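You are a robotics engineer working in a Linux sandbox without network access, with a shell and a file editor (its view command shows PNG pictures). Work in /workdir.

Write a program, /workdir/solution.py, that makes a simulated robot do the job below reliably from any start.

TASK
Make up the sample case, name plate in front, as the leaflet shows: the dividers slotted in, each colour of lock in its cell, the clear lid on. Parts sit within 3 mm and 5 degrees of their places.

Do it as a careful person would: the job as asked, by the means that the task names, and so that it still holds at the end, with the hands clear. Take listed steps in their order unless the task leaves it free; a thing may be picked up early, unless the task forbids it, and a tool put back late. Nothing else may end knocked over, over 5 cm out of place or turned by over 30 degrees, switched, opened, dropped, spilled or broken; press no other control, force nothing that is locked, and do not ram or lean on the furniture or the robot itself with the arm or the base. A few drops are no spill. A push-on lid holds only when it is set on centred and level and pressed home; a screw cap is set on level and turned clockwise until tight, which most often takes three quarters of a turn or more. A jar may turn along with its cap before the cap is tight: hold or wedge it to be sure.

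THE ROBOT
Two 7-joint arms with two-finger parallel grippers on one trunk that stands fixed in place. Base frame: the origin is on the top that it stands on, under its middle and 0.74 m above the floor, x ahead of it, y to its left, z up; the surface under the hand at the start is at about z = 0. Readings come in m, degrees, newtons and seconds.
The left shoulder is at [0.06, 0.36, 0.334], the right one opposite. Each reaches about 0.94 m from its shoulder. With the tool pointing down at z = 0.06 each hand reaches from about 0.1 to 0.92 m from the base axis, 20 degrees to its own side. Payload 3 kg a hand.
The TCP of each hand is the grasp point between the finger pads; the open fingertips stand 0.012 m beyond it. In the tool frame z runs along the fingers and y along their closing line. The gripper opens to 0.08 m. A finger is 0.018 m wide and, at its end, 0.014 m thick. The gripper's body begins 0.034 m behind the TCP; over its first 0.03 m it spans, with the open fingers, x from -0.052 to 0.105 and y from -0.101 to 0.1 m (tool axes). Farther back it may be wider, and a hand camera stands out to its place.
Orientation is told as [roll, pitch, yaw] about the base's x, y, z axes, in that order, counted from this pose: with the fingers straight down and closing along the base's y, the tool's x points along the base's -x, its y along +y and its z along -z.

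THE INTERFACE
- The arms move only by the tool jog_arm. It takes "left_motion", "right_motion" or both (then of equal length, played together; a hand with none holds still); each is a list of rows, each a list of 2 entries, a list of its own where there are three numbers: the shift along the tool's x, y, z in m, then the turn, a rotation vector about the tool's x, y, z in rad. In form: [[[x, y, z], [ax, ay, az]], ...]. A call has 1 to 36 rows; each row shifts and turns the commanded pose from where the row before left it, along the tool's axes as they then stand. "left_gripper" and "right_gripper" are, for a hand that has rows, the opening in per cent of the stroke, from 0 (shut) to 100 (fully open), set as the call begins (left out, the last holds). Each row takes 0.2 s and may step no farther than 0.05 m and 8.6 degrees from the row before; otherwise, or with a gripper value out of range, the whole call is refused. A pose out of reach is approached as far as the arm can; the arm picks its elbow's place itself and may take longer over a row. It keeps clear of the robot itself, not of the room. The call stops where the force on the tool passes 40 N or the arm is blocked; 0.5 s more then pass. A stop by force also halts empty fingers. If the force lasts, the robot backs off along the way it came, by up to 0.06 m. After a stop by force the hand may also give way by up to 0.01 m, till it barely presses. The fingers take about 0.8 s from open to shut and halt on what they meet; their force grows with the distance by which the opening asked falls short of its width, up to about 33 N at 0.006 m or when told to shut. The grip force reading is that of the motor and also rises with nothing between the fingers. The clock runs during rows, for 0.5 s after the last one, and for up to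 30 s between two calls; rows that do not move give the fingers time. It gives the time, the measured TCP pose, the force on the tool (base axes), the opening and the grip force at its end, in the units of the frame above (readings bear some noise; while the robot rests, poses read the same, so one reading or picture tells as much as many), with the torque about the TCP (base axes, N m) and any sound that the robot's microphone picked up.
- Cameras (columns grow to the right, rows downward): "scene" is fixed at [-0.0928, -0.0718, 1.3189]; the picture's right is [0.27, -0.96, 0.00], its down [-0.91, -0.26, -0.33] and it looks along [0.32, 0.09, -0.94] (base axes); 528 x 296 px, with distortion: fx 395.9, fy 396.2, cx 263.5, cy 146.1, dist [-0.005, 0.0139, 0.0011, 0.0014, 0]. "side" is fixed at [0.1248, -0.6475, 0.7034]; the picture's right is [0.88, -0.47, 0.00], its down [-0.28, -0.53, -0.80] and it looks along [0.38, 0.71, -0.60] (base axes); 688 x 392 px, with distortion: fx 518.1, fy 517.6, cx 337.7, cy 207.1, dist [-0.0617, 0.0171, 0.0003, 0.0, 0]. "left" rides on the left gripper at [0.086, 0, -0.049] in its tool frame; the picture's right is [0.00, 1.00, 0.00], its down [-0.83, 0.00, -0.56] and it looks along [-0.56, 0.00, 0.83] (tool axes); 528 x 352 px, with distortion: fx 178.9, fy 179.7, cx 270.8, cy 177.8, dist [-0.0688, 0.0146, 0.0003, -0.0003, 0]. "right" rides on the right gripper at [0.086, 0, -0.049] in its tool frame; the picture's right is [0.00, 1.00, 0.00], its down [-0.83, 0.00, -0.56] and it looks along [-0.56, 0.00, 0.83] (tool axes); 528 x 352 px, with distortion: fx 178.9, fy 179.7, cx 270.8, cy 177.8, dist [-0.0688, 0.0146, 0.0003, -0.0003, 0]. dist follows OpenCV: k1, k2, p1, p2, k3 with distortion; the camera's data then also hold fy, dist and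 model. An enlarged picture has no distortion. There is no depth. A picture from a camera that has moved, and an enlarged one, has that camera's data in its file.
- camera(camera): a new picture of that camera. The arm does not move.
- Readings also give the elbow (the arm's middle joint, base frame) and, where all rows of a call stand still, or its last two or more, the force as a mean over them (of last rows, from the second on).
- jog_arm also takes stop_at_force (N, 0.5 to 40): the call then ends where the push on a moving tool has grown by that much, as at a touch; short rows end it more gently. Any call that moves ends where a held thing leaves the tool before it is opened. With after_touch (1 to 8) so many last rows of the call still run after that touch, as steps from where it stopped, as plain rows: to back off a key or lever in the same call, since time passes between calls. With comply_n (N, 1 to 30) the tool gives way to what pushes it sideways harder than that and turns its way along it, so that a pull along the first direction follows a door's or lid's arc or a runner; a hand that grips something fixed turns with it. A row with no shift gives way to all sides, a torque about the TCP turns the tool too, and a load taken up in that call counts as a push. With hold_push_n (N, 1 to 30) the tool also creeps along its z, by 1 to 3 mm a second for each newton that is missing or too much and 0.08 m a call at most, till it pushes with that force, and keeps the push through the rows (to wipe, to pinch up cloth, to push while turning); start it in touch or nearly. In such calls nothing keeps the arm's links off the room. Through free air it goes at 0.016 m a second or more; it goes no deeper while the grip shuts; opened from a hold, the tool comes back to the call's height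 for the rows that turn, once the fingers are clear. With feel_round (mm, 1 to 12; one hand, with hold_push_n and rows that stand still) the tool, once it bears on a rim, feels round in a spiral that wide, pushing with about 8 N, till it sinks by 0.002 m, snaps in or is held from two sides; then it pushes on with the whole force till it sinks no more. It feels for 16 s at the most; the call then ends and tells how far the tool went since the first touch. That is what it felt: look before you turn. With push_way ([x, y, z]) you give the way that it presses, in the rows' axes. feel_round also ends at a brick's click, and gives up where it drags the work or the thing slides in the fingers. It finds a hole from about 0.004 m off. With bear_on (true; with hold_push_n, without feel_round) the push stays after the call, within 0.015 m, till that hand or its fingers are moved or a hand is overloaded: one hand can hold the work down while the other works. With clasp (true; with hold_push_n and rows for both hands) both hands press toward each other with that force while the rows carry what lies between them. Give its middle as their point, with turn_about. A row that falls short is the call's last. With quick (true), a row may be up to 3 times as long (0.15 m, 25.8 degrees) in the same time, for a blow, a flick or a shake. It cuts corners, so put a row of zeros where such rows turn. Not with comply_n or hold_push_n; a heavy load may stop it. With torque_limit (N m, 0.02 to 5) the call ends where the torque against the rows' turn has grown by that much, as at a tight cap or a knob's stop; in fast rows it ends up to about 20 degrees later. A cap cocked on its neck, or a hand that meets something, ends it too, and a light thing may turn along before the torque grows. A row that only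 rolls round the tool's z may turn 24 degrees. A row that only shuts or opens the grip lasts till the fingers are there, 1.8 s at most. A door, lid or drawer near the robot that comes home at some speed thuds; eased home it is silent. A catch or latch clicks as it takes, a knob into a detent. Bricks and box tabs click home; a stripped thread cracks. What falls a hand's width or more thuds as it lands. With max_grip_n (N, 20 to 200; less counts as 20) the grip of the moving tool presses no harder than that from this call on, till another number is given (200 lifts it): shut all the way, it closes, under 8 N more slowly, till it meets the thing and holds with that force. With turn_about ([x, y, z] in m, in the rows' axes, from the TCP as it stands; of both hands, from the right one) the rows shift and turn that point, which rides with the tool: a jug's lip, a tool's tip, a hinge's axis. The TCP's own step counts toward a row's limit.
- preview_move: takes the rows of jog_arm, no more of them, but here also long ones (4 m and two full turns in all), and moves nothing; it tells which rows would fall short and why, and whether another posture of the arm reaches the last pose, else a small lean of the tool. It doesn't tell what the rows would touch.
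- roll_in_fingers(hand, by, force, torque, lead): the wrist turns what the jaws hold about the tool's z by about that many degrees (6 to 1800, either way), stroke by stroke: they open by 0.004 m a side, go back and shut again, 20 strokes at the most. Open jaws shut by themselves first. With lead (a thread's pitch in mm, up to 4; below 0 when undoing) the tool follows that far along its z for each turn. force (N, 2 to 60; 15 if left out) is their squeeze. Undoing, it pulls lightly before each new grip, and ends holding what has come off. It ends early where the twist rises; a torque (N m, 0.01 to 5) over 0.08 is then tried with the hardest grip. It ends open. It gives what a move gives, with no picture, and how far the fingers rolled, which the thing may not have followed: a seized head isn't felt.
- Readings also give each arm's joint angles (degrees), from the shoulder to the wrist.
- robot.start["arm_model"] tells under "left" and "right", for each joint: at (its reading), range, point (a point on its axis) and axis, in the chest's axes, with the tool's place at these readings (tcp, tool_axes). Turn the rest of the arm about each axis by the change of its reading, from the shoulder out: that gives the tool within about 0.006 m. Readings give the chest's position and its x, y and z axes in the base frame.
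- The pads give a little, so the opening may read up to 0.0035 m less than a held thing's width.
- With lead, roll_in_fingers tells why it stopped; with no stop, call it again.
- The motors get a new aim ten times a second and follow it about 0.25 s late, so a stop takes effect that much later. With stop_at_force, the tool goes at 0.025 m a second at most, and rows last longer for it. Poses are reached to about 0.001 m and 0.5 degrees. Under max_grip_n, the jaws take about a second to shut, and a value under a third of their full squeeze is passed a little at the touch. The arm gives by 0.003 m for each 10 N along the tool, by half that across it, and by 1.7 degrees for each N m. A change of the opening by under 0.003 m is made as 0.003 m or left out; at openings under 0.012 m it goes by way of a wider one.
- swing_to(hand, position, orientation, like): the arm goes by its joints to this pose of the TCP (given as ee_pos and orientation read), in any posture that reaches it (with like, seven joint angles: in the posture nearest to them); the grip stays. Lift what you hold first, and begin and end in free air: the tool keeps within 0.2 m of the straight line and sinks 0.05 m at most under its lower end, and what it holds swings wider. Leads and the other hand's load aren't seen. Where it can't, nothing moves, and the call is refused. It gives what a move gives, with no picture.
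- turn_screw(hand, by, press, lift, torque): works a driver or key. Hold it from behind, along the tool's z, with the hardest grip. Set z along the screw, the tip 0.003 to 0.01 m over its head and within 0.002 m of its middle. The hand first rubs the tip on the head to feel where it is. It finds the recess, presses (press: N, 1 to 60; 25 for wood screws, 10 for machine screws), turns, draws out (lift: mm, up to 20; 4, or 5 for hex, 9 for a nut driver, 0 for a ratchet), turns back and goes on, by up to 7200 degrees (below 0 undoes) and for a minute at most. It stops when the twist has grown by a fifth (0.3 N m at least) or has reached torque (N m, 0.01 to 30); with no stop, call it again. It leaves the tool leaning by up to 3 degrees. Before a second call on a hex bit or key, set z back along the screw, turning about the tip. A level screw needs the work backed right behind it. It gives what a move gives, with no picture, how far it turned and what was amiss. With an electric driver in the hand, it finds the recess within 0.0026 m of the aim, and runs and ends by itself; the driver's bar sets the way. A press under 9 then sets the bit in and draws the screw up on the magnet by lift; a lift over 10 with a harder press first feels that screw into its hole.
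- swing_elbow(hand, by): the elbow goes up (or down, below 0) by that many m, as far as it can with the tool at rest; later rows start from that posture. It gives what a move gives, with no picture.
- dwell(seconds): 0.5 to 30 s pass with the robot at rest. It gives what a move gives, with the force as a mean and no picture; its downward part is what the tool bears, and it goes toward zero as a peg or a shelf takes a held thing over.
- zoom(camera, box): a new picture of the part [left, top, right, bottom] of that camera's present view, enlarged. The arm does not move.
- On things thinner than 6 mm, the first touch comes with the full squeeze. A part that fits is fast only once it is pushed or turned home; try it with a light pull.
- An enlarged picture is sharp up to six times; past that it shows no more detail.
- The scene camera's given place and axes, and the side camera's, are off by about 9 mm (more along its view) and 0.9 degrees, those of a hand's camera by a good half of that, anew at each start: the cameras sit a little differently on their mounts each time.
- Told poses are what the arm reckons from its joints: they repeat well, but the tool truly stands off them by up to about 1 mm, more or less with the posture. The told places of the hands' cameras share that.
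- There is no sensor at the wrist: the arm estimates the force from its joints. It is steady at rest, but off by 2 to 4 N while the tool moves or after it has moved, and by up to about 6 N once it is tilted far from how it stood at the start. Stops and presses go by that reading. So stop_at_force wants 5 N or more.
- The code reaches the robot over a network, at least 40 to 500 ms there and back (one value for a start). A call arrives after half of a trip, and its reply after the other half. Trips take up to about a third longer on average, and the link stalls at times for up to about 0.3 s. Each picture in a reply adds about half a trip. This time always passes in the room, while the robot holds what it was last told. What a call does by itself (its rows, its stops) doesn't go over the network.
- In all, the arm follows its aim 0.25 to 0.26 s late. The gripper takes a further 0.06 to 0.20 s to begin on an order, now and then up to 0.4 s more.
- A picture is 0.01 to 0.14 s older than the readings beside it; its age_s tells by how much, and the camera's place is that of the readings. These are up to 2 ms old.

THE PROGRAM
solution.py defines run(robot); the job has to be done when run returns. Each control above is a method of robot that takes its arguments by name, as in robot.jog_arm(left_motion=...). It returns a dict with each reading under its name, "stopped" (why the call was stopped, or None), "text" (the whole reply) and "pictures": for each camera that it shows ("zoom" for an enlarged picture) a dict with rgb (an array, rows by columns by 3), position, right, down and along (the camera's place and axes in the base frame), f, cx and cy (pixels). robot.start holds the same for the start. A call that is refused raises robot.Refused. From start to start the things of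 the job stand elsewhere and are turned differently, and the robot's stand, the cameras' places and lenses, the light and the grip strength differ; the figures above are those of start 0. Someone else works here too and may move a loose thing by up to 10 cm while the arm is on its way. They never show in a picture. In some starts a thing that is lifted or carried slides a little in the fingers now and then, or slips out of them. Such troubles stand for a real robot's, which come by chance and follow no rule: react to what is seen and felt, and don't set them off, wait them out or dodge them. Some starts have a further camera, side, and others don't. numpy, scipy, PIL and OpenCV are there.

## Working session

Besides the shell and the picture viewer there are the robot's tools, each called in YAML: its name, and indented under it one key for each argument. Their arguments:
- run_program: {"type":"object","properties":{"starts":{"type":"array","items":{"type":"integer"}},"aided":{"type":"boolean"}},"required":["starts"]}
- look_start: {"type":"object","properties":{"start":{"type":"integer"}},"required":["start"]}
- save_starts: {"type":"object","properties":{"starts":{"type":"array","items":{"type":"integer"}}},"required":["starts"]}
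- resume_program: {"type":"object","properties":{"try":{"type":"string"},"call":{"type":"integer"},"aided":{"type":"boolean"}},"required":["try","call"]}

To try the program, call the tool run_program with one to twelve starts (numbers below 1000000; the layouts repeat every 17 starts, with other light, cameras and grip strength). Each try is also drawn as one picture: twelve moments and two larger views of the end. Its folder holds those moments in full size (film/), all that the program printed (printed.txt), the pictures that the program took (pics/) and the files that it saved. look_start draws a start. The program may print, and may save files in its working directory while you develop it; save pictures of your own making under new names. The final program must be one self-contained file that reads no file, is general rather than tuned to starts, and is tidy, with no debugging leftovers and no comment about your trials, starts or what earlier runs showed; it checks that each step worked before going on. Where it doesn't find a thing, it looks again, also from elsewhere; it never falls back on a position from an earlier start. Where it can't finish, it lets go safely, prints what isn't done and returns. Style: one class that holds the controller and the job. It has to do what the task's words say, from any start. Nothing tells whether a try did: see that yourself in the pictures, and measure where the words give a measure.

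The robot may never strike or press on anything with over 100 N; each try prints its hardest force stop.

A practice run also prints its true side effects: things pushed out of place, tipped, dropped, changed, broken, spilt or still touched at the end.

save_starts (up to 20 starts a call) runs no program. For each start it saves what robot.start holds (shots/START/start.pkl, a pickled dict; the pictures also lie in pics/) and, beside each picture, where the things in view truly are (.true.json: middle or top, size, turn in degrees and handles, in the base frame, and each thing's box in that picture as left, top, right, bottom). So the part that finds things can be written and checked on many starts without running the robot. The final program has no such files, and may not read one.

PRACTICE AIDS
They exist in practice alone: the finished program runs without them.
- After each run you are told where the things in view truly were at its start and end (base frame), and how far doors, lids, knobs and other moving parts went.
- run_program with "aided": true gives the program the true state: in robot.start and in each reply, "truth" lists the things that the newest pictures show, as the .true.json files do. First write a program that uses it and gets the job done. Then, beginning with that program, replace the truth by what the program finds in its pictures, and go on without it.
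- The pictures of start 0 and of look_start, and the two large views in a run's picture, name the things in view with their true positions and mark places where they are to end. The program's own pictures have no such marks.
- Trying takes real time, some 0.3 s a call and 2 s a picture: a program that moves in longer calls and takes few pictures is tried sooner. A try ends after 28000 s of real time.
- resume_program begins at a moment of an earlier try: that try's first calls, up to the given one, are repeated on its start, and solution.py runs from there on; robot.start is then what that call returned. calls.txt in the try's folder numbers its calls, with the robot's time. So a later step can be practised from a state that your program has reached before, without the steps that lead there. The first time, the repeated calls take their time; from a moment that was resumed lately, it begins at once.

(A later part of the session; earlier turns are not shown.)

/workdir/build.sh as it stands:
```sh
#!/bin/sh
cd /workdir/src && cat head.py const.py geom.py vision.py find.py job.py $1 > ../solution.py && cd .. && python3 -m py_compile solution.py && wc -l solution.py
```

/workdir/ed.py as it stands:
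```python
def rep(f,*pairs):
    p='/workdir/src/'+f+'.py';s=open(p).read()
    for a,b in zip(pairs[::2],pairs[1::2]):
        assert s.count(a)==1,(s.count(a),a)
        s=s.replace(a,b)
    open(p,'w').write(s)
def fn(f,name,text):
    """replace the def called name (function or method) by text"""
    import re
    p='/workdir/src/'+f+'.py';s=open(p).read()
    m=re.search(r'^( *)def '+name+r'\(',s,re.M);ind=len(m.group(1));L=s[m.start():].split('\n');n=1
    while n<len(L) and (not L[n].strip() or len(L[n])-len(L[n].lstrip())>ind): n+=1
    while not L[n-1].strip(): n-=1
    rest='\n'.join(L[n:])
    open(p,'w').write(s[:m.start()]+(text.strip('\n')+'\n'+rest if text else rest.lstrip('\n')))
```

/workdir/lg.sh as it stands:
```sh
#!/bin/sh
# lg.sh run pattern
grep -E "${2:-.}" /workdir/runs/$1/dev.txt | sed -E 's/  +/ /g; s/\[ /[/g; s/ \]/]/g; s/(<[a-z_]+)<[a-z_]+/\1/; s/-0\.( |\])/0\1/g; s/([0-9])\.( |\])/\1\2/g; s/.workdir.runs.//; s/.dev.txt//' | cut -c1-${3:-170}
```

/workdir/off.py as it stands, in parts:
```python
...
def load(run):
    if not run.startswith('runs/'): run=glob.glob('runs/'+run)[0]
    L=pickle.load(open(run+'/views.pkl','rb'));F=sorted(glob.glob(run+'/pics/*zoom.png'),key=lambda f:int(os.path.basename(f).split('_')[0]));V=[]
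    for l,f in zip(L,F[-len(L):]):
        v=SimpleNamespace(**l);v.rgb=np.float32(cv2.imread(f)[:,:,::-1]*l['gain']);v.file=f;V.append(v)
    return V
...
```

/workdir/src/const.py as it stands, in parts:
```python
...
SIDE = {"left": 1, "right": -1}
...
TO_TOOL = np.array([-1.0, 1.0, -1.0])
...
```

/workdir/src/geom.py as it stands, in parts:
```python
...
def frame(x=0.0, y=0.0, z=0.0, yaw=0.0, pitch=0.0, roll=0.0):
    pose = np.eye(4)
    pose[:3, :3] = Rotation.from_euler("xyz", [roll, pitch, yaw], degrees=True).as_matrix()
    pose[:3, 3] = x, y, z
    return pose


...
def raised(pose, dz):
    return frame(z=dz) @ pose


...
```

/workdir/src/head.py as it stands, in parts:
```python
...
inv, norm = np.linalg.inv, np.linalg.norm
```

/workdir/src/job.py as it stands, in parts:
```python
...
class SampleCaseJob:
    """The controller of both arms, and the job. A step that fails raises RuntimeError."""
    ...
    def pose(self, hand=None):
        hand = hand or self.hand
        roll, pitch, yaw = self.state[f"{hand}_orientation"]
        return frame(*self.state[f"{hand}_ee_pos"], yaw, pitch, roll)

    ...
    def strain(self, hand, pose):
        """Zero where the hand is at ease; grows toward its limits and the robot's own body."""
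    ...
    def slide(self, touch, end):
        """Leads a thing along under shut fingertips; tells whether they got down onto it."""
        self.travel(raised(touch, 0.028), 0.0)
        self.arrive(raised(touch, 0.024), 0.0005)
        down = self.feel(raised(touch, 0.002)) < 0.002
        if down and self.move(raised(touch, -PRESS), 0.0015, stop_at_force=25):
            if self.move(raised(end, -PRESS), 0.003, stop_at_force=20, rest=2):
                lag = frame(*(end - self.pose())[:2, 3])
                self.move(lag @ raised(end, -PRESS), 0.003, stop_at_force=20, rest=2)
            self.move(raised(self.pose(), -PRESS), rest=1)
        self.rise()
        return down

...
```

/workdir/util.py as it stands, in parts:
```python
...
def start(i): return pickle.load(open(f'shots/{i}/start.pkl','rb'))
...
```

```bash
cd /workdir && ./lg.sh 024_start37 'cell|feel|STOP|TROUBLE|STEP' 130
```

```text
[7 t2195] feel grasp<fetch_lock -0.7 [0.6 0.8 -0.7 0 -0.4 -0.3] [1.1, -0.3, -0.1]
[8 t2211] feel 0.7 [1.5 -0.9 0.7 -0.1 0.1 0.2] [7.4, 0.2, 8.5]
[11 t2222] colour_in_cell [-22.2 0.4]
[11 t2222] cell [-8.5 4.4 29.4] 0.36 pur err [7.4 5.5 -12] 29.5 tilt 53
[11 t2228] feel tip_in<centre_lock 0.2 [-0.6 -0.2 0.2 -0.2 0.4 0.2] [-0.3, -0.1, -0.7]
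[11 t2242] STOP follow<move stopped in row 8 (left hand): the force on the tool changed by as much as was asked; the commanded pos
[11 t2246] feel slide<tip_in 1.7 [-0.2 -0.1 1.7 -0.3 -0.1 -0.3] [0.2, -1.2, 0.5]
[13 t2256] colour_in_cell [23.3 0.6]
[13 t2256] cell [-4.1 -9.8 4.8] 0.29 pur err [-20 -11.5 -13] 4.9 tilt 122
[13 t2262] feel tip_in<centre_lock 0.1 [-0.4 -0.4 0.1 0.1 0.2 0.1] [0.3, -1.1, 0.8]
[13 t2272] STOP follow<move stopped in row 6 (left hand): the force on the tool changed by as much as was asked; the commanded pos
[13 t2276] STOP follow<move stopped in row 3 (left hand): the force on the tool changed by as much as was asked; the commanded pos
[13 t2279] feel slide<tip_in 12.5 [0.1 0.1 12.5 -0.1 -0.3 0.1] [0.4, -0.3, 0.3]
[15 t2283] colour_in_cell [-21.2 1.2]
[15 t2283] cell [-4.2 3.8 9.9] 0.41 pur err [9.6 4.3 -12] 10.0 tilt 48
[15 t2290] feel tip_in<centre_lock -0.5 [0 0.4 -0.5 0.2 0.3 -0.1] [1.0, 0.4, 2.0]
[15 t2301] STOP follow<move stopped in row 2 (left hand): the force on the tool passed its limit at 53 N (the readings are from af
```

```bash
cd /workdir && python3 - <<'E'
from ed import *
rep('job','raised(touch, 0.028), 0.0)','raised(touch, 0.035), 0.0)','raised(touch, 0.024), 0.0005)','raised(touch, 0.031), 0.0005)')
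E
./build.sh dev.py
```

```text
1471 solution.py
```

run_program:
  starts: [44,52,53,54,55,58,59,61,62,66,67,64]
  aided: true

```text
start 44: the program ran to its end; ended at 957 s after 499 calls; force stops 0; side effects: none; picture: runs/025_start44/film.png
truly, at the start (base frame, m): sample case middle [0.236, -0.065, 0.019], turned -103.0 degrees; long divider middle [0.375, 0.194, 0.017], turned -107.0 degrees; short divider middle [0.283, 0.223, 0.017], turned -107.0 degrees; short divider middle [0.314, 0.213, 0.017], turned -107.0 degrees; short divider middle [0.345, 0.204, 0.017], turned -107.0 degrees; red sample lock middle [0.442, -0.021, 0.009], turned -81.0 degrees; orange sample lock middle [0.386, -0.07, 0.009], turned -92.0 degrees; yellow sample lock middle [0.488, -0.177, 0.009], turned -85.0 degrees; green sample lock middle [0.301, 0.102, 0.009], turned -103.0 degrees; blue sample lock middle [0.381, -0.191, 0.009], turned -101.0 degrees; purple sample lock middle [0.451, -0.119, 0.009], turned -96.0 degrees; white sample lock middle [0.371, 0.012, 0.009], turned -82.0 degrees; black sample lock middle [0.446, 0.089, 0.009], turned -85.0 degrees; clear case lid middle [0.122, 0.178, 0.012], turned -114.0 degrees; sample leaflet middle [0.591, 0.069, 0.133], turned -89.0 degrees; lock leaflet middle [0.589, -0.42, 0.133], turned -90.0 degrees
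truly, at the end (base frame, m): sample case middle [0.234, -0.067, 0.019], turned -103.0 degrees; long divider middle [0.235, -0.067, 0.018], turned -103.0 degrees; short divider middle [0.245, -0.023, 0.018], turned 167.0 degrees; short divider middle [0.234, -0.067, 0.018], turned 167.0 degrees; short divider middle [0.224, -0.11, 0.018], turned -13.0 degrees; red sample lock middle [0.281, -0.009, 0.015], turned -103.0 degrees; orange sample lock middle [0.27, -0.052, 0.015], turned -102.0 degrees; yellow sample lock middle [0.26, -0.095, 0.015], turned -103.0 degrees; green sample lock middle [0.25, -0.14, 0.015], turned -103.0 degrees; blue sample lock middle [0.22, 0.005, 0.015], turned -103.0 degrees; purple sample lock middle [0.21, -0.038, 0.015], turned -102.0 degrees; white sample lock middle [0.2, -0.082, 0.015], turned -103.0 degrees; black sample lock middle [0.189, -0.125, 0.015], turned -104.0 degrees; clear case lid middle [0.234, -0.066, 0.042], turned -103.0 degrees; lock leaflet middle [0.589, -0.42, 0.133], turned -90.0 degrees; large plunger middle [0.44, -0.511, 0.023], turned -90.0 degrees
put the lid on: the right hand does not get there
put the lid on: the right hand does not get there
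put the lid on: the right hand does not get there
put the lid on: the right hand does not get there
put the lid on: the right hand does not get there
put the lid on: the right hand does not get there
put the lid on: the right hand does not get there
The case is made up.
13 worst mm 1.5 deg 1 tilt 0

start 52: the program ran to its end; ended at 1330 s after 629 calls; force stops 0; side effects: none; picture: runs/025_start52/film.png
truly, at the start (base frame, m): sample case middle [0.264, -0.045, 0.019], turned -75.0 degrees; long divider middle [0.494, 0.172, 0.017], turned -100.0 degrees; short divider middle [0.399, 0.188, 0.017], turned -100.0 degrees; short divider middle [0.43, 0.183, 0.017], turned -100.0 degrees; short divider middle [0.462, 0.178, 0.017], turned -100.0 degrees; red sample lock middle [0.497, -0.031, 0.009], turned -85.0 degrees; orange sample lock middle [0.425, -0.079, 0.009], turned -95.0 degrees; yellow sample lock middle [0.467, -0.198, 0.009], turned -68.0 degrees; green sample lock middle [0.422, 0.081, 0.009], turned -87.0 degrees; blue sample lock middle [0.353, -0.206, 0.009], turned -69.0 degrees; purple sample lock middle [0.5, -0.127, 0.009], turned -127.0 degrees; white sample lock middle [0.399, -0.016, 0.009], turned -84.0 degrees; black sample lock middle [0.504, 0.037, 0.009], turned -117.0 degrees; clear case lid middle [0.233, 0.192, 0.012], turned -104.0 degrees; large plunger middle [0.49, -0.373, 0.023], turned -90.0 degrees; lock leaflet middle [0.639, -0.42, 0.133], turned -90.0 degrees
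truly, at the end (base frame, m): sample case middle [0.264, -0.044, 0.019], turned -76.0 degrees; long divider middle [0.264, -0.044, 0.018], turned -76.0 degrees; short divider middle [0.253, -0.001, 0.018], turned -165.0 degrees; short divider middle [0.264, -0.044, 0.018], turned -165.0 degrees; short divider middle [0.275, -0.088, 0.018], turned -166.0 degrees; red sample lock middle [0.277, 0.028, 0.015], turned -76.0 degrees; orange sample lock middle [0.289, -0.014, 0.015], turned -75.0 degrees; yellow sample lock middle [0.3, -0.057, 0.015], turned -76.0 degrees; green sample lock middle [0.311, -0.102, 0.015], turned -76.0 degrees; blue sample lock middle [0.218, 0.013, 0.015], turned -75.0 degrees; purple sample lock middle [0.23, -0.03, 0.015], turned -75.0 degrees; white sample lock middle [0.241, -0.074, 0.015], turned -75.0 degrees; black sample lock middle [0.252, -0.116, 0.015], turned -76.0 degrees; clear case lid middle [0.265, -0.044, 0.042], turned -76.0 degrees; large plunger middle [0.49, -0.511, 0.023], turned -90.0 degrees; large plunger middle [0.49, -0.465, 0.023], turned -90.0 degrees
lay in the black lock: it slipped out of the fingers
The case is made up.
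13 worst mm 1.4 deg 1 tilt 0

start 53: the program ran to its end; ended at 1314 s after 570 calls; force stops 0; side effects: none; picture: runs/025_start53/film.png
truly, at the start (base frame, m): sample case middle [0.273, -0.037, 0.019], turned -85.0 degrees; long divider middle [0.474, 0.185, 0.017], turned -107.0 degrees; short divider middle [0.382, 0.213, 0.017], turned -107.0 degrees; short divider middle [0.413, 0.204, 0.017], turned -107.0 degrees; short divider middle [0.443, 0.195, 0.017], turned -107.0 degrees; red sample lock middle [0.496, -0.006, 0.009], turned 97.0 degrees; orange sample lock middle [0.344, -0.192, 0.009], turned -128.0 degrees; yellow sample lock middle [0.494, -0.136, 0.009], turned -95.0 degrees; green sample lock middle [0.402, 0.042, 0.009], turned -84.0 degrees; blue sample lock middle [0.43, -0.079, 0.009], turned -61.0 degrees; purple sample lock middle [0.418, -0.17, 0.009], turned -58.0 degrees; white sample lock middle [0.409, -0.017, 0.009], turned -92.0 degrees; black sample lock middle [0.489, 0.064, 0.009], turned -93.0 degrees; clear case lid middle [0.223, 0.205, 0.012], turned -94.0 degrees; sample leaflet middle [0.648, 0.113, 0.133], turned -90.0 degrees; large spring middle [0.43, -0.283, 0.021], turned -90.0 degrees
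truly, at the end (base frame, m): sample case middle [0.277, -0.039, 0.019], turned -89.0 degrees; long divider middle [0.277, -0.039, 0.018], turned -89.0 degrees; short divider middle [0.276, 0.006, 0.018], turned -179.0 degrees; short divider middle [0.277, -0.039, 0.018], turned -179.0 degrees; short divider middle [0.278, -0.084, 0.018], turned -180.0 degrees; red sample lock middle [0.307, 0.029, 0.015], turned -88.0 degrees; orange sample lock middle [0.308, -0.016, 0.015], turned -88.0 degrees; yellow sample lock middle [0.308, -0.062, 0.015], turned -89.0 degrees; green sample lock middle [0.31, -0.107, 0.015], turned -90.0 degrees; blue sample lock middle [0.245, 0.028, 0.015], turned -89.0 degrees; purple sample lock middle [0.246, -0.017, 0.015], turned -89.0 degrees; white sample lock middle [0.246, -0.062, 0.015], turned -89.0 degrees; black sample lock middle [0.247, -0.106, 0.015], turned -90.0 degrees; clear case lid middle [0.278, -0.039, 0.042], turned -90.0 degrees; large plunger middle [0.49, -0.511, 0.023], turned -90.0 degrees; large spring middle [0.43, -0.467, 0.021], turned -90.0 degrees
lay in the black lock: the case has been moved out of the way
lay in the black lock: the case has been moved out of the way
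The case is made up.
13 worst mm 1.5 deg 1 tilt 0

start 54: the program ran to its end; ended at 979 s after 462 calls; force stops 0; side effects: none; picture: runs/025_start54/film.png
truly, at the start (base frame, m): sample case middle [0.27, -0.037, 0.019], turned -84.0 degrees; long divider middle [0.49, 0.22, 0.017], turned -91.0 degrees; short divider middle [0.394, 0.222, 0.017], turned -91.0 degrees; short divider middle [0.426, 0.221, 0.017], turned -91.0 degrees; short divider middle [0.458, 0.22, 0.017], turned -91.0 degrees; red sample lock middle [0.493, -0.023, 0.009], turned -93.0 degrees; orange sample lock middle [0.405, -0.075, 0.009], turned -97.0 degrees; yellow sample lock middle [0.489, -0.19, 0.009], turned 21.0 degrees; green sample lock middle [0.407, 0.05, 0.009], turned -63.0 degrees; blue sample lock middle [0.385, -0.183, 0.009], turned -51.0 degrees; purple sample lock middle [0.493, -0.116, 0.009], turned -75.0 degrees; white sample lock middle [0.412, -0.014, 0.009], turned -77.0 degrees; black sample lock middle [0.485, 0.061, 0.009], turned -69.0 degrees; clear case lid middle [0.287, 0.189, 0.012], turned -86.0 degrees; sample leaflet middle [0.641, 0.076, 0.133], turned -90.0 degrees; lock leaflet middle [0.639, -0.42, 0.133], turned -90.0 degrees
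truly, at the end (base frame, m): sample case middle [0.27, -0.037, 0.019], turned -84.0 degrees; long divider middle [0.27, -0.036, 0.018], turned -84.0 degrees; short divider middle [0.265, 0.008, 0.018], turned -174.0 degrees; short divider middle [0.27, -0.036, 0.018], turned -174.0 degrees; short divider middle [0.275, -0.081, 0.018], turned -174.0 degrees; red sample lock middle [0.294, 0.033, 0.015], turned -83.0 degrees; orange sample lock middle [0.299, -0.011, 0.015], turned -83.0 degrees; yellow sample lock middle [0.303, -0.056, 0.015], turned -84.0 degrees; green sample lock middle [0.307, -0.1, 0.015], turned -82.0 degrees; blue sample lock middle [0.232, 0.027, 0.015], turned -84.0 degrees; purple sample lock middle [0.237, -0.017, 0.015], turned -84.0 degrees; white sample lock middle [0.241, -0.062, 0.015], turned -84.0 degrees; black sample lock middle [0.246, -0.107, 0.015], turned -84.0 degrees; clear case lid middle [0.27, -0.036, 0.042], turned -84.0 degrees; large plunger middle [0.49, -0.511, 0.023], turned -90.0 degrees; large spring middle [0.43, -0.467, 0.021], turned -90.0 degrees
put the lid on: it slipped out of the fingers
The case is made up.
13 worst mm 1.3 deg 2 tilt 0

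start 55: the program ran to its end; ended at 784 s after 409 calls; force stops 0; side effects: none; picture: runs/025_start55/film.png
truly, at the start (base frame, m): sample case middle [0.222, -0.012, 0.019], turned 103.0 degrees; long divider middle [0.446, 0.246, 0.017], turned -96.0 degrees; short divider middle [0.35, 0.256, 0.017], turned -96.0 degrees; short divider middle [0.382, 0.253, 0.017], turned -96.0 degrees; short divider middle [0.414, 0.249, 0.017], turned -96.0 degrees; red sample lock middle [0.445, 0.024, 0.009], turned -99.0 degrees; orange sample lock middle [0.379, -0.025, 0.009], turned -92.0 degrees; yellow sample lock middle [0.374, -0.163, 0.009], turned -88.0 degrees; green sample lock middle [0.383, 0.138, 0.009], turned -110.0 degrees; blue sample lock middle [0.274, -0.162, 0.009], turned -64.0 degrees; purple sample lock middle [0.384, -0.074, 0.009], turned -97.0 degrees; white sample lock middle [0.355, 0.065, 0.009], turned -104.0 degrees; black sample lock middle [0.45, 0.107, 0.009], turned -84.0 degrees; clear case lid middle [0.24, 0.259, 0.012], turned -93.0 degrees; lock leaflet middle [0.589, -0.37, 0.133], turned -90.0 degrees; large plunger middle [0.44, -0.323, 0.023], turned -90.0 degrees
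truly, at the end (base frame, m): sample case middle [0.222, -0.011, 0.019], turned -91.0 degrees; long divider middle [0.222, -0.011, 0.018], turned -91.0 degrees; short divider middle [0.223, 0.034, 0.018], turned 179.0 degrees; short divider middle [0.222, -0.011, 0.018], turned 179.0 degrees; short divider middle [0.222, -0.056, 0.018], turned 179.0 degrees; red sample lock middle [0.253, 0.057, 0.015], turned -90.0 degrees; orange sample lock middle [0.253, 0.012, 0.015], turned -91.0 degrees; yellow sample lock middle [0.252, -0.034, 0.015], turned -91.0 degrees; green sample lock middle [0.252, -0.079, 0.015], turned -91.0 degrees; blue sample lock middle [0.191, 0.057, 0.015], turned -91.0 degrees; purple sample lock middle [0.191, 0.012, 0.015], turned -91.0 degrees; white sample lock middle [0.191, -0.033, 0.015], turned -91.0 degrees; black sample lock middle [0.19, -0.078, 0.015], turned -91.0 degrees; clear case lid middle [0.223, -0.01, 0.042], turned -91.0 degrees; large plunger middle [0.44, -0.461, 0.023], turned -90.0 degrees; lock leaflet middle [0.589, -0.37, 0.133], turned -90.0 degrees
The case is made up.
13 worst mm 2.0 deg 1 tilt 0

start 58: the program ran to its end; ended at 798 s after 383 calls; force stops 0; side effects: none; picture: runs/025_start58/film.png
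truly, at the start (base frame, m): sample case middle [0.284, -0.032, 0.019], turned -81.0 degrees; long divider middle [0.485, 0.288, 0.017], turned -91.0 degrees; short divider middle [0.389, 0.29, 0.017], turned -91.0 degrees; short divider middle [0.421, 0.289, 0.017], turned -91.0 degrees; short divider middle [0.453, 0.289, 0.017], turned -91.0 degrees; red sample lock middle [0.505, 0.037, 0.009], turned -89.0 degrees; orange sample lock middle [0.424, -0.038, 0.009], turned -121.0 degrees; yellow sample lock middle [0.503, -0.121, 0.009], turned -95.0 degrees; green sample lock middle [0.43, 0.154, 0.009], turned 14.0 degrees; blue sample lock middle [0.414, -0.135, 0.009], turned 88.0 degrees; purple sample lock middle [0.501, -0.019, 0.009], turned -80.0 degrees; white sample lock middle [0.413, 0.035, 0.009], turned -94.0 degrees; black sample lock middle [0.497, 0.12, 0.009], turned -93.0 degrees; clear case lid middle [0.253, 0.209, 0.012], turned -53.0 degrees; large spring middle [0.43, -0.233, 0.021], turned -90.0 degrees; lock leaflet middle [0.639, -0.37, 0.133], turned -90.0 degrees
truly, at the end (base frame, m): sample case middle [0.285, -0.032, 0.019], turned -81.0 degrees; long divider middle [0.285, -0.032, 0.018], turned -81.0 degrees; short divider middle [0.278, 0.013, 0.018], turned -171.0 degrees; short divider middle [0.285, -0.032, 0.018], turned -171.0 degrees; short divider middle [0.291, -0.076, 0.018], turned -171.0 degrees; red sample lock middle [0.305, 0.039, 0.015], turned -82.0 degrees; orange sample lock middle [0.312, -0.006, 0.015], turned -82.0 degrees; yellow sample lock middle [0.318, -0.048, 0.015], turned -82.0 degrees; green sample lock middle [0.325, -0.093, 0.015], turned -82.0 degrees; blue sample lock middle [0.244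, 0.03, 0.015], turned -81.0 degrees; purple sample lock middle [0.25, -0.014, 0.015], turned -82.0 degrees; white sample lock middle [0.258, -0.059, 0.015], turned -81.0 degrees; black sample lock middle [0.264, -0.103, 0.015], turned -81.0 degrees; clear case lid middle [0.286, -0.032, 0.042], turned -82.0 degrees; large plunger middle [0.49, -0.461, 0.023], turned -90.0 degrees; large spring middle [0.43, -0.417, 0.021], turned -90.0 degrees
The case is made up.
13 worst mm 1.8 deg 1 tilt 0

start 59: the program ran to its end; ended at 939 s after 508 calls; force stops 0; side effects: none; picture: runs/025_start59/film.png
truly, at the start (base frame, m): sample case middle [0.28, 0.01, 0.019], turned -111.0 degrees; long divider middle [0.498, 0.272, 0.017], turned -82.0 degrees; short divider middle [0.403, 0.258, 0.017], turned -82.0 degrees; short divider middle [0.435, 0.262, 0.017], turned -82.0 degrees; short divider middle [0.467, 0.267, 0.017], turned -82.0 degrees; red sample lock middle [0.503, 0.083, 0.009], turned -84.0 degrees; orange sample lock middle [0.423, 0.028, 0.009], turned -80.0 degrees; yellow sample lock middle [0.487, -0.1, 0.009], turned -71.0 degrees; green sample lock middle [0.424, 0.155, 0.009], turned -99.0 degrees; blue sample lock middle [0.456, -0.044, 0.009], turned -93.0 degrees; purple sample lock middle [0.495, 0.026, 0.009], turned -96.0 degrees; white sample lock middle [0.429, 0.083, 0.009], turned -82.0 degrees; black sample lock middle [0.503, 0.145, 0.009], turned -96.0 degrees; clear case lid middle [0.301, 0.314, 0.012], turned -91.0 degrees; sample leaflet middle [0.639, 0.16, 0.133], turned -90.0 degrees; lock leaflet middle [0.639, -0.32, 0.133], turned -90.0 degrees
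truly, at the end (base frame, m): sample case middle [0.274, 0.014, 0.019], turned -108.0 degrees; long divider middle [0.275, 0.014, 0.018], turned -108.0 degrees; short divider middle [0.289, 0.057, 0.018], turned 162.0 degrees; short divider middle [0.275, 0.015, 0.018], turned 162.0 degrees; short divider middle [0.26, -0.029, 0.018], turned 162.0 degrees; red sample lock middle [0.324, 0.069, 0.015], turned -109.0 degrees; orange sample lock middle [0.31, 0.025, 0.015], turned -108.0 degrees; yellow sample lock middle [0.298, -0.017, 0.015], turned -108.0 degrees; green sample lock middle [0.284, -0.059, 0.015], turned -108.0 degrees; blue sample lock middle [0.267, 0.088, 0.015], turned -108.0 degrees; purple sample lock middle [0.252, 0.045, 0.015], turned -108.0 degrees; white sample lock middle [0.239, 0.003, 0.015], turned -108.0 degrees; black sample lock middle [0.225, -0.039, 0.015], turned -108.0 degrees; clear case lid middle [0.275, 0.014, 0.042], turned -108.0 degrees; return spring middle [0.46, -0.625, 0.023], turned -90.0 degrees; large plunger middle [0.49, -0.411, 0.023], turned -90.0 degrees
The case is made up.
13 worst mm 1.6 deg 1 tilt 0

start 61: the program crashed; ended at 934 s after 445 calls; force stops 0; side effects: none; picture: runs/025_start61/film.png
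truly, at the start (base frame, m): sample case middle [0.236, -0.065, 0.019], turned -103.0 degrees; long divider middle [0.375, 0.194, 0.017], turned -107.0 degrees; short divider middle [0.283, 0.223, 0.017], turned -107.0 degrees; short divider middle [0.314, 0.213, 0.017], turned -107.0 degrees; short divider middle [0.345, 0.204, 0.017], turned -107.0 degrees; red sample lock middle [0.442, -0.021, 0.009], turned -81.0 degrees; orange sample lock middle [0.386, -0.07, 0.009], turned -92.0 degrees; yellow sample lock middle [0.488, -0.177, 0.009], turned -85.0 degrees; green sample lock middle [0.301, 0.102, 0.009], turned -103.0 degrees; blue sample lock middle [0.381, -0.191, 0.009], turned -101.0 degrees; purple sample lock middle [0.451, -0.119, 0.009], turned -96.0 degrees; white sample lock middle [0.371, 0.012, 0.009], turned -82.0 degrees; black sample lock middle [0.446, 0.089, 0.009], turned -85.0 degrees; clear case lid middle [0.122, 0.178, 0.012], turned -114.0 degrees; lock leaflet middle [0.589, -0.42, 0.133], turned -90.0 degrees; sample leaflet middle [0.591, 0.069, 0.133], turned -89.0 degrees
truly, at the end (base frame, m): sample case middle [0.236, -0.065, 0.019], turned -103.0 degrees; long divider middle [0.237, -0.066, 0.018], turned -103.0 degrees; short divider middle [0.247, -0.022, 0.018], turned 167.0 degrees; short divider middle [0.237, -0.065, 0.018], turned 167.0 degrees; short divider middle [0.227, -0.11, 0.018], turned -13.0 degrees; red sample lock middle [0.282, -0.007, 0.015], turned -103.0 degrees; orange sample lock middle [0.27, -0.051, 0.015], turned -104.0 degrees; yellow sample lock middle [0.26, -0.094, 0.015], turned -103.0 degrees; green sample lock middle [0.251, -0.138, 0.015], turned -103.0 degrees; blue sample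 lock middle [0.221, 0.007, 0.015], turned -103.0 degrees; purple sample lock middle [0.212, -0.036, 0.015], turned -103.0 degrees; white sample lock middle [0.201, -0.081, 0.015], turned -103.0 degrees; black sample lock middle [0.192, -0.124, 0.015], turned -102.0 degrees; clear case lid middle [0.122, 0.178, 0.012], turned -114.0 degrees; lock leaflet middle [0.589, -0.42, 0.133], turned -90.0 degrees; large plunger middle [0.44, -0.511, 0.023], turned -90.0 degrees
lay in the orange lock: the lock is not where it was
put the lid on: the right hand does not get there
put the lid on: the right hand does not get there
put the lid on: the right hand does not get there
put the lid on: the right hand does not get there
put the lid on: the right hand does not get there
put the lid on: the right hand does not get there
put the lid on: the right hand does not get there
put the lid on: the right hand does not get there
Not done: put the lid on
Traceback (most recent call last):
  File "solution.py", line 1465, in run
    p = inv(C) @ frame(*t['centre'], t['yaw'] + 90); n = t['name']
                                     ~^^^^^^^
KeyError: 'yaw'

start 62: the program ran to its end; ended at 821 s after 420 calls; force stops 0; side effects: none; picture: runs/025_start62/film.png
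truly, at the start (base frame, m): sample case middle [0.283, -0.036, 0.019], turned -89.0 degrees; long divider middle [0.457, 0.275, 0.017], turned -113.0 degrees; short divider middle [0.369, 0.312, 0.017], turned -113.0 degrees; short divider middle [0.398, 0.3, 0.017], turned -113.0 degrees; short divider middle [0.428, 0.287, 0.017], turned -113.0 degrees; red sample lock middle [0.501, 0.03, 0.009], turned -89.0 degrees; orange sample lock middle [0.401, -0.019, 0.009], turned -94.0 degrees; yellow sample lock middle [0.503, -0.091, 0.009], turned -87.0 degrees; green sample lock middle [0.432, 0.124, 0.009], turned -69.0 degrees; blue sample lock middle [0.413, -0.118, 0.009], turned 144.0 degrees; purple sample lock middle [0.498, -0.149, 0.009], turned -92.0 degrees; white sample lock middle [0.432, 0.059, 0.009], turned -107.0 degrees; black sample lock middle [0.503, 0.095, 0.009], turned -96.0 degrees; clear case lid middle [0.225, 0.221, 0.012], turned -95.0 degrees; lock leaflet middle [0.639, -0.37, 0.133], turned -90.0 degrees; sample leaflet middle [0.639, 0.11, 0.133], turned -90.0 degrees
truly, at the end (base frame, m): sample case middle [0.284, -0.036, 0.019], turned -89.0 degrees; long divider middle [0.285, -0.036, 0.018], turned -89.0 degrees; short divider middle [0.284, 0.009, 0.018], turned -179.0 degrees; short divider middle [0.284, -0.036, 0.018], turned -179.0 degrees; short divider middle [0.285, -0.081, 0.018], turned -179.0 degrees; red sample lock middle [0.314, 0.032, 0.015], turned -90.0 degrees; orange sample lock middle [0.316, -0.013, 0.015], turned -90.0 degrees; yellow sample lock middle [0.315, -0.058, 0.015], turned -90.0 degrees; green sample lock middle [0.316, -0.103, 0.015], turned -89.0 degrees; blue sample lock middle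 [0.252, 0.031, 0.015], turned -88.0 degrees; purple sample lock middle [0.254, -0.014, 0.015], turned -89.0 degrees; white sample lock middle [0.253, -0.058, 0.015], turned -89.0 degrees; black sample lock middle [0.254, -0.103, 0.015], turned -88.0 degrees; clear case lid middle [0.285, -0.036, 0.042], turned -89.0 degrees; large plunger middle [0.49, -0.461, 0.023], turned -90.0 degrees; large spring middle [0.43, -0.417, 0.021], turned -90.0 degrees
put the lid on: the right hand does not get there
put the lid on: the right hand does not get there
put the lid on: the right hand does not get there
The case is made up.
13 worst mm 1.5 deg 1 tilt 0

start 66: the program ran to its end; ended at 1005 s after 473 calls; force stops 2, the hardest at 40 N; side effects: none; picture: runs/025_start66/film.png
truly, at the start (base frame, m): sample case middle [0.295, 0.008, 0.019], turned -88.0 degrees; long divider middle [0.497, 0.321, 0.017], turned -87.0 degrees; short divider middle [0.401, 0.316, 0.017], turned -87.0 degrees; short divider middle [0.433, 0.318, 0.017], turned -87.0 degrees; short divider middle [0.465, 0.32, 0.017], turned -87.0 degrees; red sample lock middle [0.5, 0.081, 0.009], turned -86.0 degrees; orange sample lock middle [0.425, 0.018, 0.009], turned -84.0 degrees; yellow sample lock middle [0.503, -0.041, 0.009], turned -87.0 degrees; green sample lock middle [0.403, 0.191, 0.009], turned -85.0 degrees; blue sample lock middle [0.424, -0.061, 0.009], turned 32.0 degrees; purple sample lock middle [0.495, 0.009, 0.009], turned -103.0 degrees; white sample lock middle [0.428, 0.1, 0.009], turned -73.0 degrees; black sample lock middle [0.498, 0.186, 0.009], turned -97.0 degrees; clear case lid middle [0.268, 0.303, 0.012], turned -112.0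 degrees; lock leaflet middle [0.639, -0.32, 0.133], turned -90.0 degrees; large plunger middle [0.49, -0.273, 0.023], turned -90.0 degrees
truly, at the end (base frame, m): sample case middle [0.295, 0.009, 0.019], turned -89.0 degrees; long divider middle [0.296, 0.009, 0.018], turned -89.0 degrees; short divider middle [0.295, 0.053, 0.018], turned -179.0 degrees; short divider middle [0.296, 0.009, 0.018], turned -179.0 degrees; short divider middle [0.297, -0.036, 0.018], turned -179.0 degrees; red sample lock middle [0.325, 0.076, 0.015], turned -89.0 degrees; orange sample lock middle [0.325, 0.032, 0.015], turned -89.0 degrees; yellow sample lock middle [0.327, -0.012, 0.015], turned -88.0 degrees; green sample lock middle [0.328, -0.058, 0.015], turned -88.0 degrees; blue sample lock middle [0.264, 0.075, 0.015], turned -90.0 degrees; purple sample lock middle [0.264, 0.03, 0.015], turned -88.0 degrees; white sample lock middle [0.266, -0.014, 0.015], turned -88.0 degrees; black sample lock middle [0.266, -0.059, 0.015], turned -88.0 degrees; clear case lid middle [0.296, 0.008, 0.042], turned -89.0 degrees; return spring middle [0.46, -0.625, 0.023], turned -90.0 degrees; large plunger middle [0.49, -0.411, 0.023], turned -90.0 degrees
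The case is made up.
13 worst mm 1.2 deg 1 tilt 0

start 67: the program ran to its end; ended at 928 s after 453 calls; force stops 1, the hardest at 40 N; side effects: none; picture: runs/025_start67/film.png
truly, at the start (base frame, m): sample case middle [0.277, -0.08, 0.019], turned -84.0 degrees; long divider middle [0.465, 0.238, 0.017], turned -97.0 degrees; short divider middle [0.37, 0.25, 0.017], turned -97.0 degrees; short divider middle [0.402, 0.246, 0.017], turned -97.0 degrees; short divider middle [0.433, 0.242, 0.017], turned -97.0 degrees; red sample lock middle [0.503, -0.017, 0.009], turned -84.0 degrees; orange sample lock middle [0.433, -0.077, 0.009], turned -92.0 degrees; yellow sample lock middle [0.486, -0.215, 0.009], turned -119.0 degrees; green sample lock middle [0.382, 0.093, 0.009], turned -76.0 degrees; blue sample lock middle [0.397, -0.165, 0.009], turned -175.0 degrees; purple sample lock middle [0.47, -0.148, 0.009], turned -118.0 degrees; white sample lock middle [0.424, 0.009, 0.009], turned -101.0 degrees; black sample lock middle [0.47, 0.093, 0.009], turned -78.0 degrees; clear case lid middle [0.243, 0.193, 0.012], turned -74.0 degrees; lock leaflet middle [0.639, -0.42, 0.133], turned -90.0 degrees; sample leaflet middle [0.639, 0.06, 0.133], turned -90.0 degrees
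truly, at the end (base frame, m): sample case middle [0.277, -0.08, 0.019], turned -84.0 degrees; long divider middle [0.277, -0.08, 0.018], turned -84.0 degrees; short divider middle [0.272, -0.036, 0.018], turned -174.0 degrees; short divider middle [0.277, -0.08, 0.018], turned -174.0 degrees; short divider middle [0.282, -0.124, 0.018], turned -174.0 degrees; red sample lock middle [0.301, -0.01, 0.015], turned -84.0 degrees; orange sample lock middle [0.305, -0.054, 0.015], turned -84.0 degrees; yellow sample lock middle [0.311, -0.098, 0.015], turned -83.0 degrees; green sample lock middle [0.316, -0.143, 0.015], turned -83.0 degrees; blue sample lock middle [0.239, -0.017, 0.015], turned -84.0 degrees; purple sample lock middle [0.245, -0.061, 0.015], turned -84.0 degrees; white sample lock middle [0.25, -0.106, 0.015], turned -84.0 degrees; black sample lock middle [0.254, -0.15, 0.015], turned -84.0 degrees; clear case lid middle [0.278, -0.08, 0.042], turned -84.0 degrees; large plunger middle [0.49, -0.511, 0.023], turned -90.0 degrees; large plunger middle [0.49, -0.465, 0.023], turned -90.0 degrees
The case is made up.
13 worst mm 1.1 deg 1 tilt 0

start 64: the program ran to its end; ended at 965 s after 482 calls; force stops 0; side effects: none; picture: runs/025_start64/film.png
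truly, at the start (base frame, m): sample case middle [0.271, 0.014, 0.019], turned -105.0 degrees; long divider middle [0.492, 0.288, 0.017], turned -89.0 degrees; short divider middle [0.396, 0.286, 0.017], turned -89.0 degrees; short divider middle [0.428, 0.287, 0.017], turned -89.0 degrees; short divider middle [0.46, 0.288, 0.017], turned -89.0 degrees; red sample lock middle [0.503, 0.083, 0.009], turned -84.0 degrees; orange sample lock middle [0.427, 0.017, 0.009], turned -98.0 degrees; yellow sample lock middle [0.415, -0.1, 0.009], turned -121.0 degrees; green sample lock middle [0.435, 0.155, 0.009], turned 93.0 degrees; blue sample lock middle [0.461, -0.041, 0.009], turned -84.0 degrees; purple sample lock middle [0.496, 0.024, 0.009], turned -89.0 degrees; white sample lock middle [0.436, 0.107, 0.009], turned -87.0 degrees; black sample lock middle [0.502, 0.138, 0.009], turned -98.0 degrees; clear case lid middle [0.239, 0.315, 0.012], turned -52.0 degrees; sample leaflet middle [0.639, 0.16, 0.133], turned -90.0 degrees; divider holder middle [0.444, 0.287, 0.007], turned -89.0 degrees
truly, at the end (base frame, m): sample case middle [0.272, 0.015, 0.019], turned -105.0 degrees; long divider middle [0.272, 0.014, 0.018], turned -105.0 degrees; short divider middle [0.284, 0.058, 0.018], turned 165.0 degrees; short divider middle [0.272, 0.015, 0.018], turned 165.0 degrees; short divider middle [0.261, -0.029, 0.018], turned 165.0 degrees; red sample lock middle [0.32, 0.071, 0.015], turned -107.0 degrees; orange sample lock middle [0.308, 0.028, 0.015], turned -105.0 degrees; yellow sample lock middle [0.296, -0.014, 0.015], turned -105.0 degrees; green sample lock middle [0.285, -0.058, 0.015], turned -104.0 degrees; blue sample lock middle [0.259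, 0.088, 0.015], turned -105.0 degrees; purple sample lock middle [0.248, 0.043, 0.015], turned -104.0 degrees; white sample lock middle [0.238, 0.001, 0.015], turned -105.0 degrees; black sample lock middle [0.225, -0.043, 0.015], turned -105.0 degrees; clear case lid middle [0.273, 0.014, 0.042], turned -105.0 degrees; return spring middle [0.46, -0.625, 0.023], turned -90.0 degrees; large plunger middle [0.49, -0.411, 0.023], turned -90.0 degrees
lay in the green lock: the lock is not where it was
put the lid on: the right hand does not get there
The case is made up.
13 worst mm 1.6 deg 2 tilt 0
```

```bash
cd /workdir && for s in 44 61 62 64; do echo == $s; ./lg.sh 025_start$s 'TROUBLE the r|TROUBLE the left' 260 | sed 's/TROUBLE the right hand does not get there right//; s/array//g'; ./lg.sh 025_start$s '\] grasp' 200 | tail -1; done; for s in 66 67; do grep -B3 "40 N" runs/025_start$s/dev.txt | cut -c1-100; done
```

```text
== 44
[107 t825]  (([122.8, 178.3, 66 , -1.9, 33 , 6.4]), ([-5.7, -0.2, 12.4, 0.7, -1.5, -1.2]), [76.5, 28.9, -0.5, 118.6, 39.6, 51.3, 40.4])
[108 t834]  (([123 , 178.3, 66 , -1.9, 33 , 6.4]), ([-5.2, -0.9, 9.7, 0.8, -0.5, -0.9]), [76.2, 29.4, -0.4, 118.4, 40.4, 51.9, 39.4])
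[109 t843]  (([122.9, 178.3, 66 , -1.9, 33 , 6.4]), ([-4.4, -1.4, 9.5, 0.6, -0.9, -1]), [76.6, 29.4, -0.7, 118.5, 40.2, 51.6, 39.6])
[110 t852]  (([123.1, 178 , 66 , -1.9, 33 , 6.4]), ([-4.7, -0.5, 10.2, 0.6, -1.2, -1]), [76.6, 29.2, -0.7, 118.5, 40.0, 51.4, 39.9])
[111 t861]  (([122.7, 178.2, 66 , -1.9, 33 , 6.4]), ([-4.2, -0.9, 8.7, 0.6, -1 , -0.9]), [76.8, 29.5, -0.9, 118.3, 40.2, 51.6, 39.6])
[112 t871]  (([123 , 178.2, 66 , -1.9, 33 , 6.4]), ([-6 , -1.1, 10.5, 0.5, -0.8, -0.8]), [76.7, 29.2, -0.8, 118.4, 40.1, 52.0, 39.6])
[113 t880]  (([122.9, 178.1, 66 , -1.9, 33 , 6.4]), ([-4.8, -0.3, 10.4, 0.2, -0.9, -1]), [76.9, 29.5, -1.1, 118.0, 39.9, 52.3, 39.9])
[115 t903] grasp right [-0.4 -0.2 1.9 0.6 -0.4 -0.5] 0.0214 [9.1, 79.1, 66.0, 114.7, -53.1, 54.3, 96.1]
== 61
[102 t843]  (([122.8, 178.3, 66 , -2 , 33 , 6.6]), ([-5.4, -1.2, 10.1, 0.6, -0.7, -0.8]), [74.5, 29.3, 1.4, 118.4, 39.0, 51.5, 40.1])
[103 t852]  (([122.8, 178.2, 66 , -2 , 33 , 6.6]), ([-4.9, -0.6, 9.2, 0.5, -1 , -0.7]), [75.4, 29.5, 0.6, 118.2, 39.1, 51.5, 40.0])
[105 t870]  (([122.4, 178.2, 60 , -2 , 33 , 6.6]), ([-6.6, -1.2, 13.3, 0.5, -0.6, -1.2]), [75.3, 29.7, 0.6, 118.2, 39.4, 51.7, 40.1])
[106 t880]  (([122.8, 178.1, 66 , -2 , 33 , 6.6]), ([-5.2, -0.4, 10.1, 0.3, -0.8, -0.7]), [75.5, 29.5, 0.4, 118.1, 39.2, 51.9, 39.9])
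[108 t894]  (([122.2, 178.4, 60 , -1.9, 33 , 6.6]), ([-6.5, -1.2, 12.6, 0.7, -0.6, -0.5]), [75.4, 29.8, 0.5, 118.2, 39.8, 51.6, 39.2])
[109 t904]  (([122.9, 178.4, 66 , -2 , 33 , 6.6]), ([-4.4, -0.9, 8.8, 0.7, -1 , -0.9]), [75.4, 29.5, 0.5, 118.3, 39.3, 51.3, 39.9])
[110 t915]  (([122.9, 178.4, 66 , -2 , 33 , 6.6]), ([-4.9, -1.1, 10.3, 0.3, -1 , -0.8]), [75.6, 29.4, 0.3, 118.2, 39.0, 51.8, 40.2])
[111 t925]  (([122.7, 178.4, 66 , -2 , 33 , 6.6]), ([-5.1, -0.7, 9.9, 0.8, -0.8, -1.1]), [75.6, 29.4, 0.3, 118.4, 39.7, 51.5, 39.9])
[81 t767] grasp left [0.1 -0.4 0 -0.3 -0.2 0.1] 0.0278 [62.5, 29.3, -20.9, 138.4, 37.2, 16.8, 13.7]
== 62
[100 t735]  (([269.7, 217.2, 171.1, 1.4, 34.2, -4.7]), ([28.1, -102.9, -1.1, -1.5, -8.8, 2.9]), [163.8, -84.7, -92.3, 118.8, -61.5, 79.9, 100.5])
[100 t738]  (([230 , 264.2, 171.1, -25.4, 27.6, 82.4]), ([-111.5, -65.8, -95.6, 43.2, -7.6, -75.3]), [163.7, -87.1, -91.3, 118.8, -63.5, 81.5, 101.4])
[100 t745]  (([222.7, 177.5, 171.1, 28.3, 26 , -91.7]), ([31.7, 33.9, 14.5, -25.8, 2.5, 46.4]), [163.7, -50.0, -106.5, 137.1, -34.4, 22.9, 119.0])
[102 t783] grasp right [-0.2 -0.2 -0.6 0.4 0 0.1] 0.0213 [83.3, 39.8, -8.5, 113.0, 11.8, 27.7, 71.1]
== 64
[114 t908]  (([274.8, 341 , 171.1, -11.5, 32.9, 37.4]), ([-11.8, -22.4, -12.2, 1.6, -2.8, -2.8]), [74.9, 73.3, -30.5, 26.6, 43.5, 111.6, 28.3])
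[116 t931] grasp right [0.3 -0.1 0.3 0 0 0] 0.0214 [44.8, 61.0, 37.8, 85.3, -44.8, 49.5, 59.6]
[81 t760] colour_in_cell [-3.8  1.9]
[81 t760] cell [5.8 1.8 0.1] 0.94 whi err [0.8 1.1 0. ] -0.3 tilt 0
[81 t772] feel slide<nudge<centre_lock 0.3 [-0.2 -0.2  0.3  0.3  0.4  0. ] [-0.6, -0.8, 1.2]
[81 t773] STOP follow<move<slide stopped in row 4 (right hand): the force on the tool passed its lim
--
[83 t783] colour_in_cell [-5.8  1.1]
[83 t783] cell [4.1 1.4 0.1] 0.95 whi err [1.  0.6 0. ] -0.4 tilt 0
[83 t794] feel slide<nudge<centre_lock 0.1 [ 0.1 -0.6  0.1  0.1  0.4 -0. ] [0.6, -1.0, 0.6]
[83 t797] STOP follow<move<slide stopped in row 2 (right hand): the force on the tool passed its lim
[57 t487] colour_in_cell [-7.2  0.4]
[57 t487] cell [4.7 0.9 6.7] 0.83 gre err [ 0.8 -0.  -0. ] -0.3 tilt 0
[57 t498] feel slide<nudge<centre_lock -0.2 [-0.1  0.1 -0.2  0.1  0.2  0.4] [0.2, 0.3, 0.6]
[57 t499] STOP follow<move<slide stopped in row 4 (right hand): the force on the tool passed its lim
```

```bash
cd /workdir && for d in runs/025*; do echo -n "${d#runs/025_start}: "; grep '\] grasp' $d/dev.txt | sed -E 's/.*grasp (.)[a-z]* .*\[([-0-9]+)\.[0-9], ([-0-9]+)\.[0-9], ([-0-9]+)\..*/\1\3,\4/' | tr '\n' ' '; echo; done; python3 - <<'E'
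import pickle,glob
s=pickle.load(open(sorted(glob.glob('shots/*/start.pkl'))[0],'rb'))
import json
for j in s['arm_model']['right'].items(): print(j)
E
```

```text
44: r42,19 r44,18 r43,11 l14,0 l32,-6 l33,-9 l49,-15 l18,-1 l44,-12 l43,-21 l29,-23 l31,-27 r79,66 
52: r45,17 r46,17 r49,31 r50,29 r52,30 r32,3 r25,1 r23,1 r35,2 r17,-1 r29,-12 r27,-8 l34,15 l31,11 r36,3 
53: r47,19 r48,18 r52,31 r53,30 r54,30 r34,1 r17,-1 r27,0 r31,3 r25,2 r21,-0 r27,-2 l32,16 l26,29 l28,19 l33,33 l31,6 l22,20 l20,28 l19,16 l31,12 r38,11 
54: r48,16 r51,16 r50,26 r52,24 r53,21 r34,-11 r25,-9 r27,-17 r32,-1 r19,-3 r32,-22 r33,-27 l32,16 l23,39 l23,40 
55: r18,14 r12,6 r17,22 r56,34 r57,34 r59,42 r60,41 r61,39 r33,5 r25,5 r19,1 r38,5 l35,10 l33,9 l22,4 l25,-1 r44,10 
58: r58,17 r62,16 r58,19 r59,8 r62,-3 r45,-33 r38,-39 r38,-38 r46,-24 r24,-14 r45,-41 r47,-46 r59,-46 r39,-9 
59: r54,19 r59,18 r52,17 r53,2 r58,-12 r52,-40 r42,-39 r38,-37 r55,-44 r42,-44 r51,-45 r50,-44 r61,-45 r54,3 
61: r42,18 r44,18 r43,10 l15,4 l32,-0 l35,-2 l48,-8 l18,0 l43,-1 l41,-12 l27,-13 l29,-20 
62: r58,13 r64,25 r64,24 r64,20 r36,-6 r27,-7 r31,-14 r41,-15 r24,-13 r32,-26 r42,-33 r53,-40 r39,-8 
64: r57,17 r62,17 r58,17 r59,8 r63,-5 r49,-33 r40,-37 r34,-40 r63,-41 r40,-39 r47,-39 r51,-43 r60,-44 r61,37 
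66: r65,24 r71,23 r66,28 r68,21 r72,16 r44,-2 r32,-2 r33,-9 r45,-10 r26,0 r39,-23 r41,-22 r58,-31 r51,9 
67: r54,15 r57,32 r58,31 r59,28 r34,-3 r26,-4 r25,-12 r34,-12 r23,-10 r30,-26 l34,27 l32,25 r39,-18 
('at', [4.87, -0.62, 1.37, 121.02, 0.02, 59.62, 6.2])
('range', [[-164.0, 164.0], [-99.0, 99.0], [-164.0, 164.0], [6.0, 174.0], [-164.0, 164.0], [-33.0, 179.0], [-209.0, 119.0]])
('point', [[0.06, -0.36, 0.0], [0.06, -0.36, 0.0], [0.0566, -0.3603, 0.316], [0.1386, -0.3513, 0.3169], [0.5093, -0.3109, 0.1938], [0.5093, -0.3109, 0.1938], [0.5968, -0.3013, 0.0868]])
('axis', [[0.0, 0.0, 1.0], [-0.0848, 0.9964, 0.0], [-0.0108, -0.0009, 0.9999], [-0.1086, 0.9941, -0.0003], [0.8575, 0.0935, -0.506], [-0.1084, 0.9941, 0.0001], [-0.0004, 0.0, -1.0]])
('slides', [False, False, False, False, False, False, False])
('tcp', [0.5967, -0.3013, -0.0132])
('tool_axes', [[-1.0, -0.0005, 0.0004], [-0.0005, 1.0, 0.0], [-0.0004, 0.0, -1.0]])
```

```bash
cd /workdir && ./lg.sh 025_start61 'STEP check'; awk '$2>815 && $2<846' runs/025_start61/calls.txt | tr '\n' ';'; cat > src/exp.py <<'E'

def run(robot):
    j = SampleCaseJob(robot); j.hand='right'
    j.state.update(robot.dwell(seconds=.5)); j.aim = {h: j.pose(h) for h in SIDE}
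    print(j.state['right_ee_pos'],j.state['right_joint angles'],j.state['left_ee_pos'],j.state['left_joint angles'])
    def prev(h,poses):
        rows=[];a=j.aim[h]
        for p in poses:
            s=inv(a)@p;a=p;rows.append([(s[:3,3]*TO_TOOL).tolist(),(Rotation.from_matrix(s[:3,:3]).as_rotvec()*TO_TOOL).tolist()])
        return robot.preview_move(**{h+'_motion':rows})
    first=True
    for h in SIDE:
      for lean in (0,20,33):
        for yaw in ((-90,-60,-30,0,30) if h=='left' else (-60,-30,0,30,60,90,150)):
            t=frame(.122,.178,.02,yaw,lean); m=frame(.3,.1*SIDE[h],.15,yaw/2)
            o=prev(h,[m,raised(t,.06),t])
            if first: print(o); first=False
            print(h,lean,yaw,round(j.strain(h,t),3),o['text'][:230].replace('\n',' '))
    for h in SIDE:
      for by in (.3,-.08,.3):
        try:
            o=robot.swing_elbow(hand=h,by=by); print(h,by,o['clock'],o[h+'_joint angles'],o[h+'_elbow'],o[h+'_ee_pos'],o['stopped'],o['text'][:120])
        except robot.Refused as e: print('refused',e)
E
./build.sh exp.py
```

```text
[101 t816] STEP check the locks True
379 815.9 s jog_arm;380 816.1 s zoom;381 816.6 s zoom;382 824.0 s jog_arm;383 825.3 s jog_arm;384 833.3 s jog_arm;385 834.4 s jog_arm;386 835.8 s jog_arm;387 836.0 s zoom;388 839.8 s jog_arm;389 840.7 s jog_arm;390 841.7 s jog_arm;391 842.6 s jog_arm;392 845.9 s jog_arm;1407 solution.py
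```

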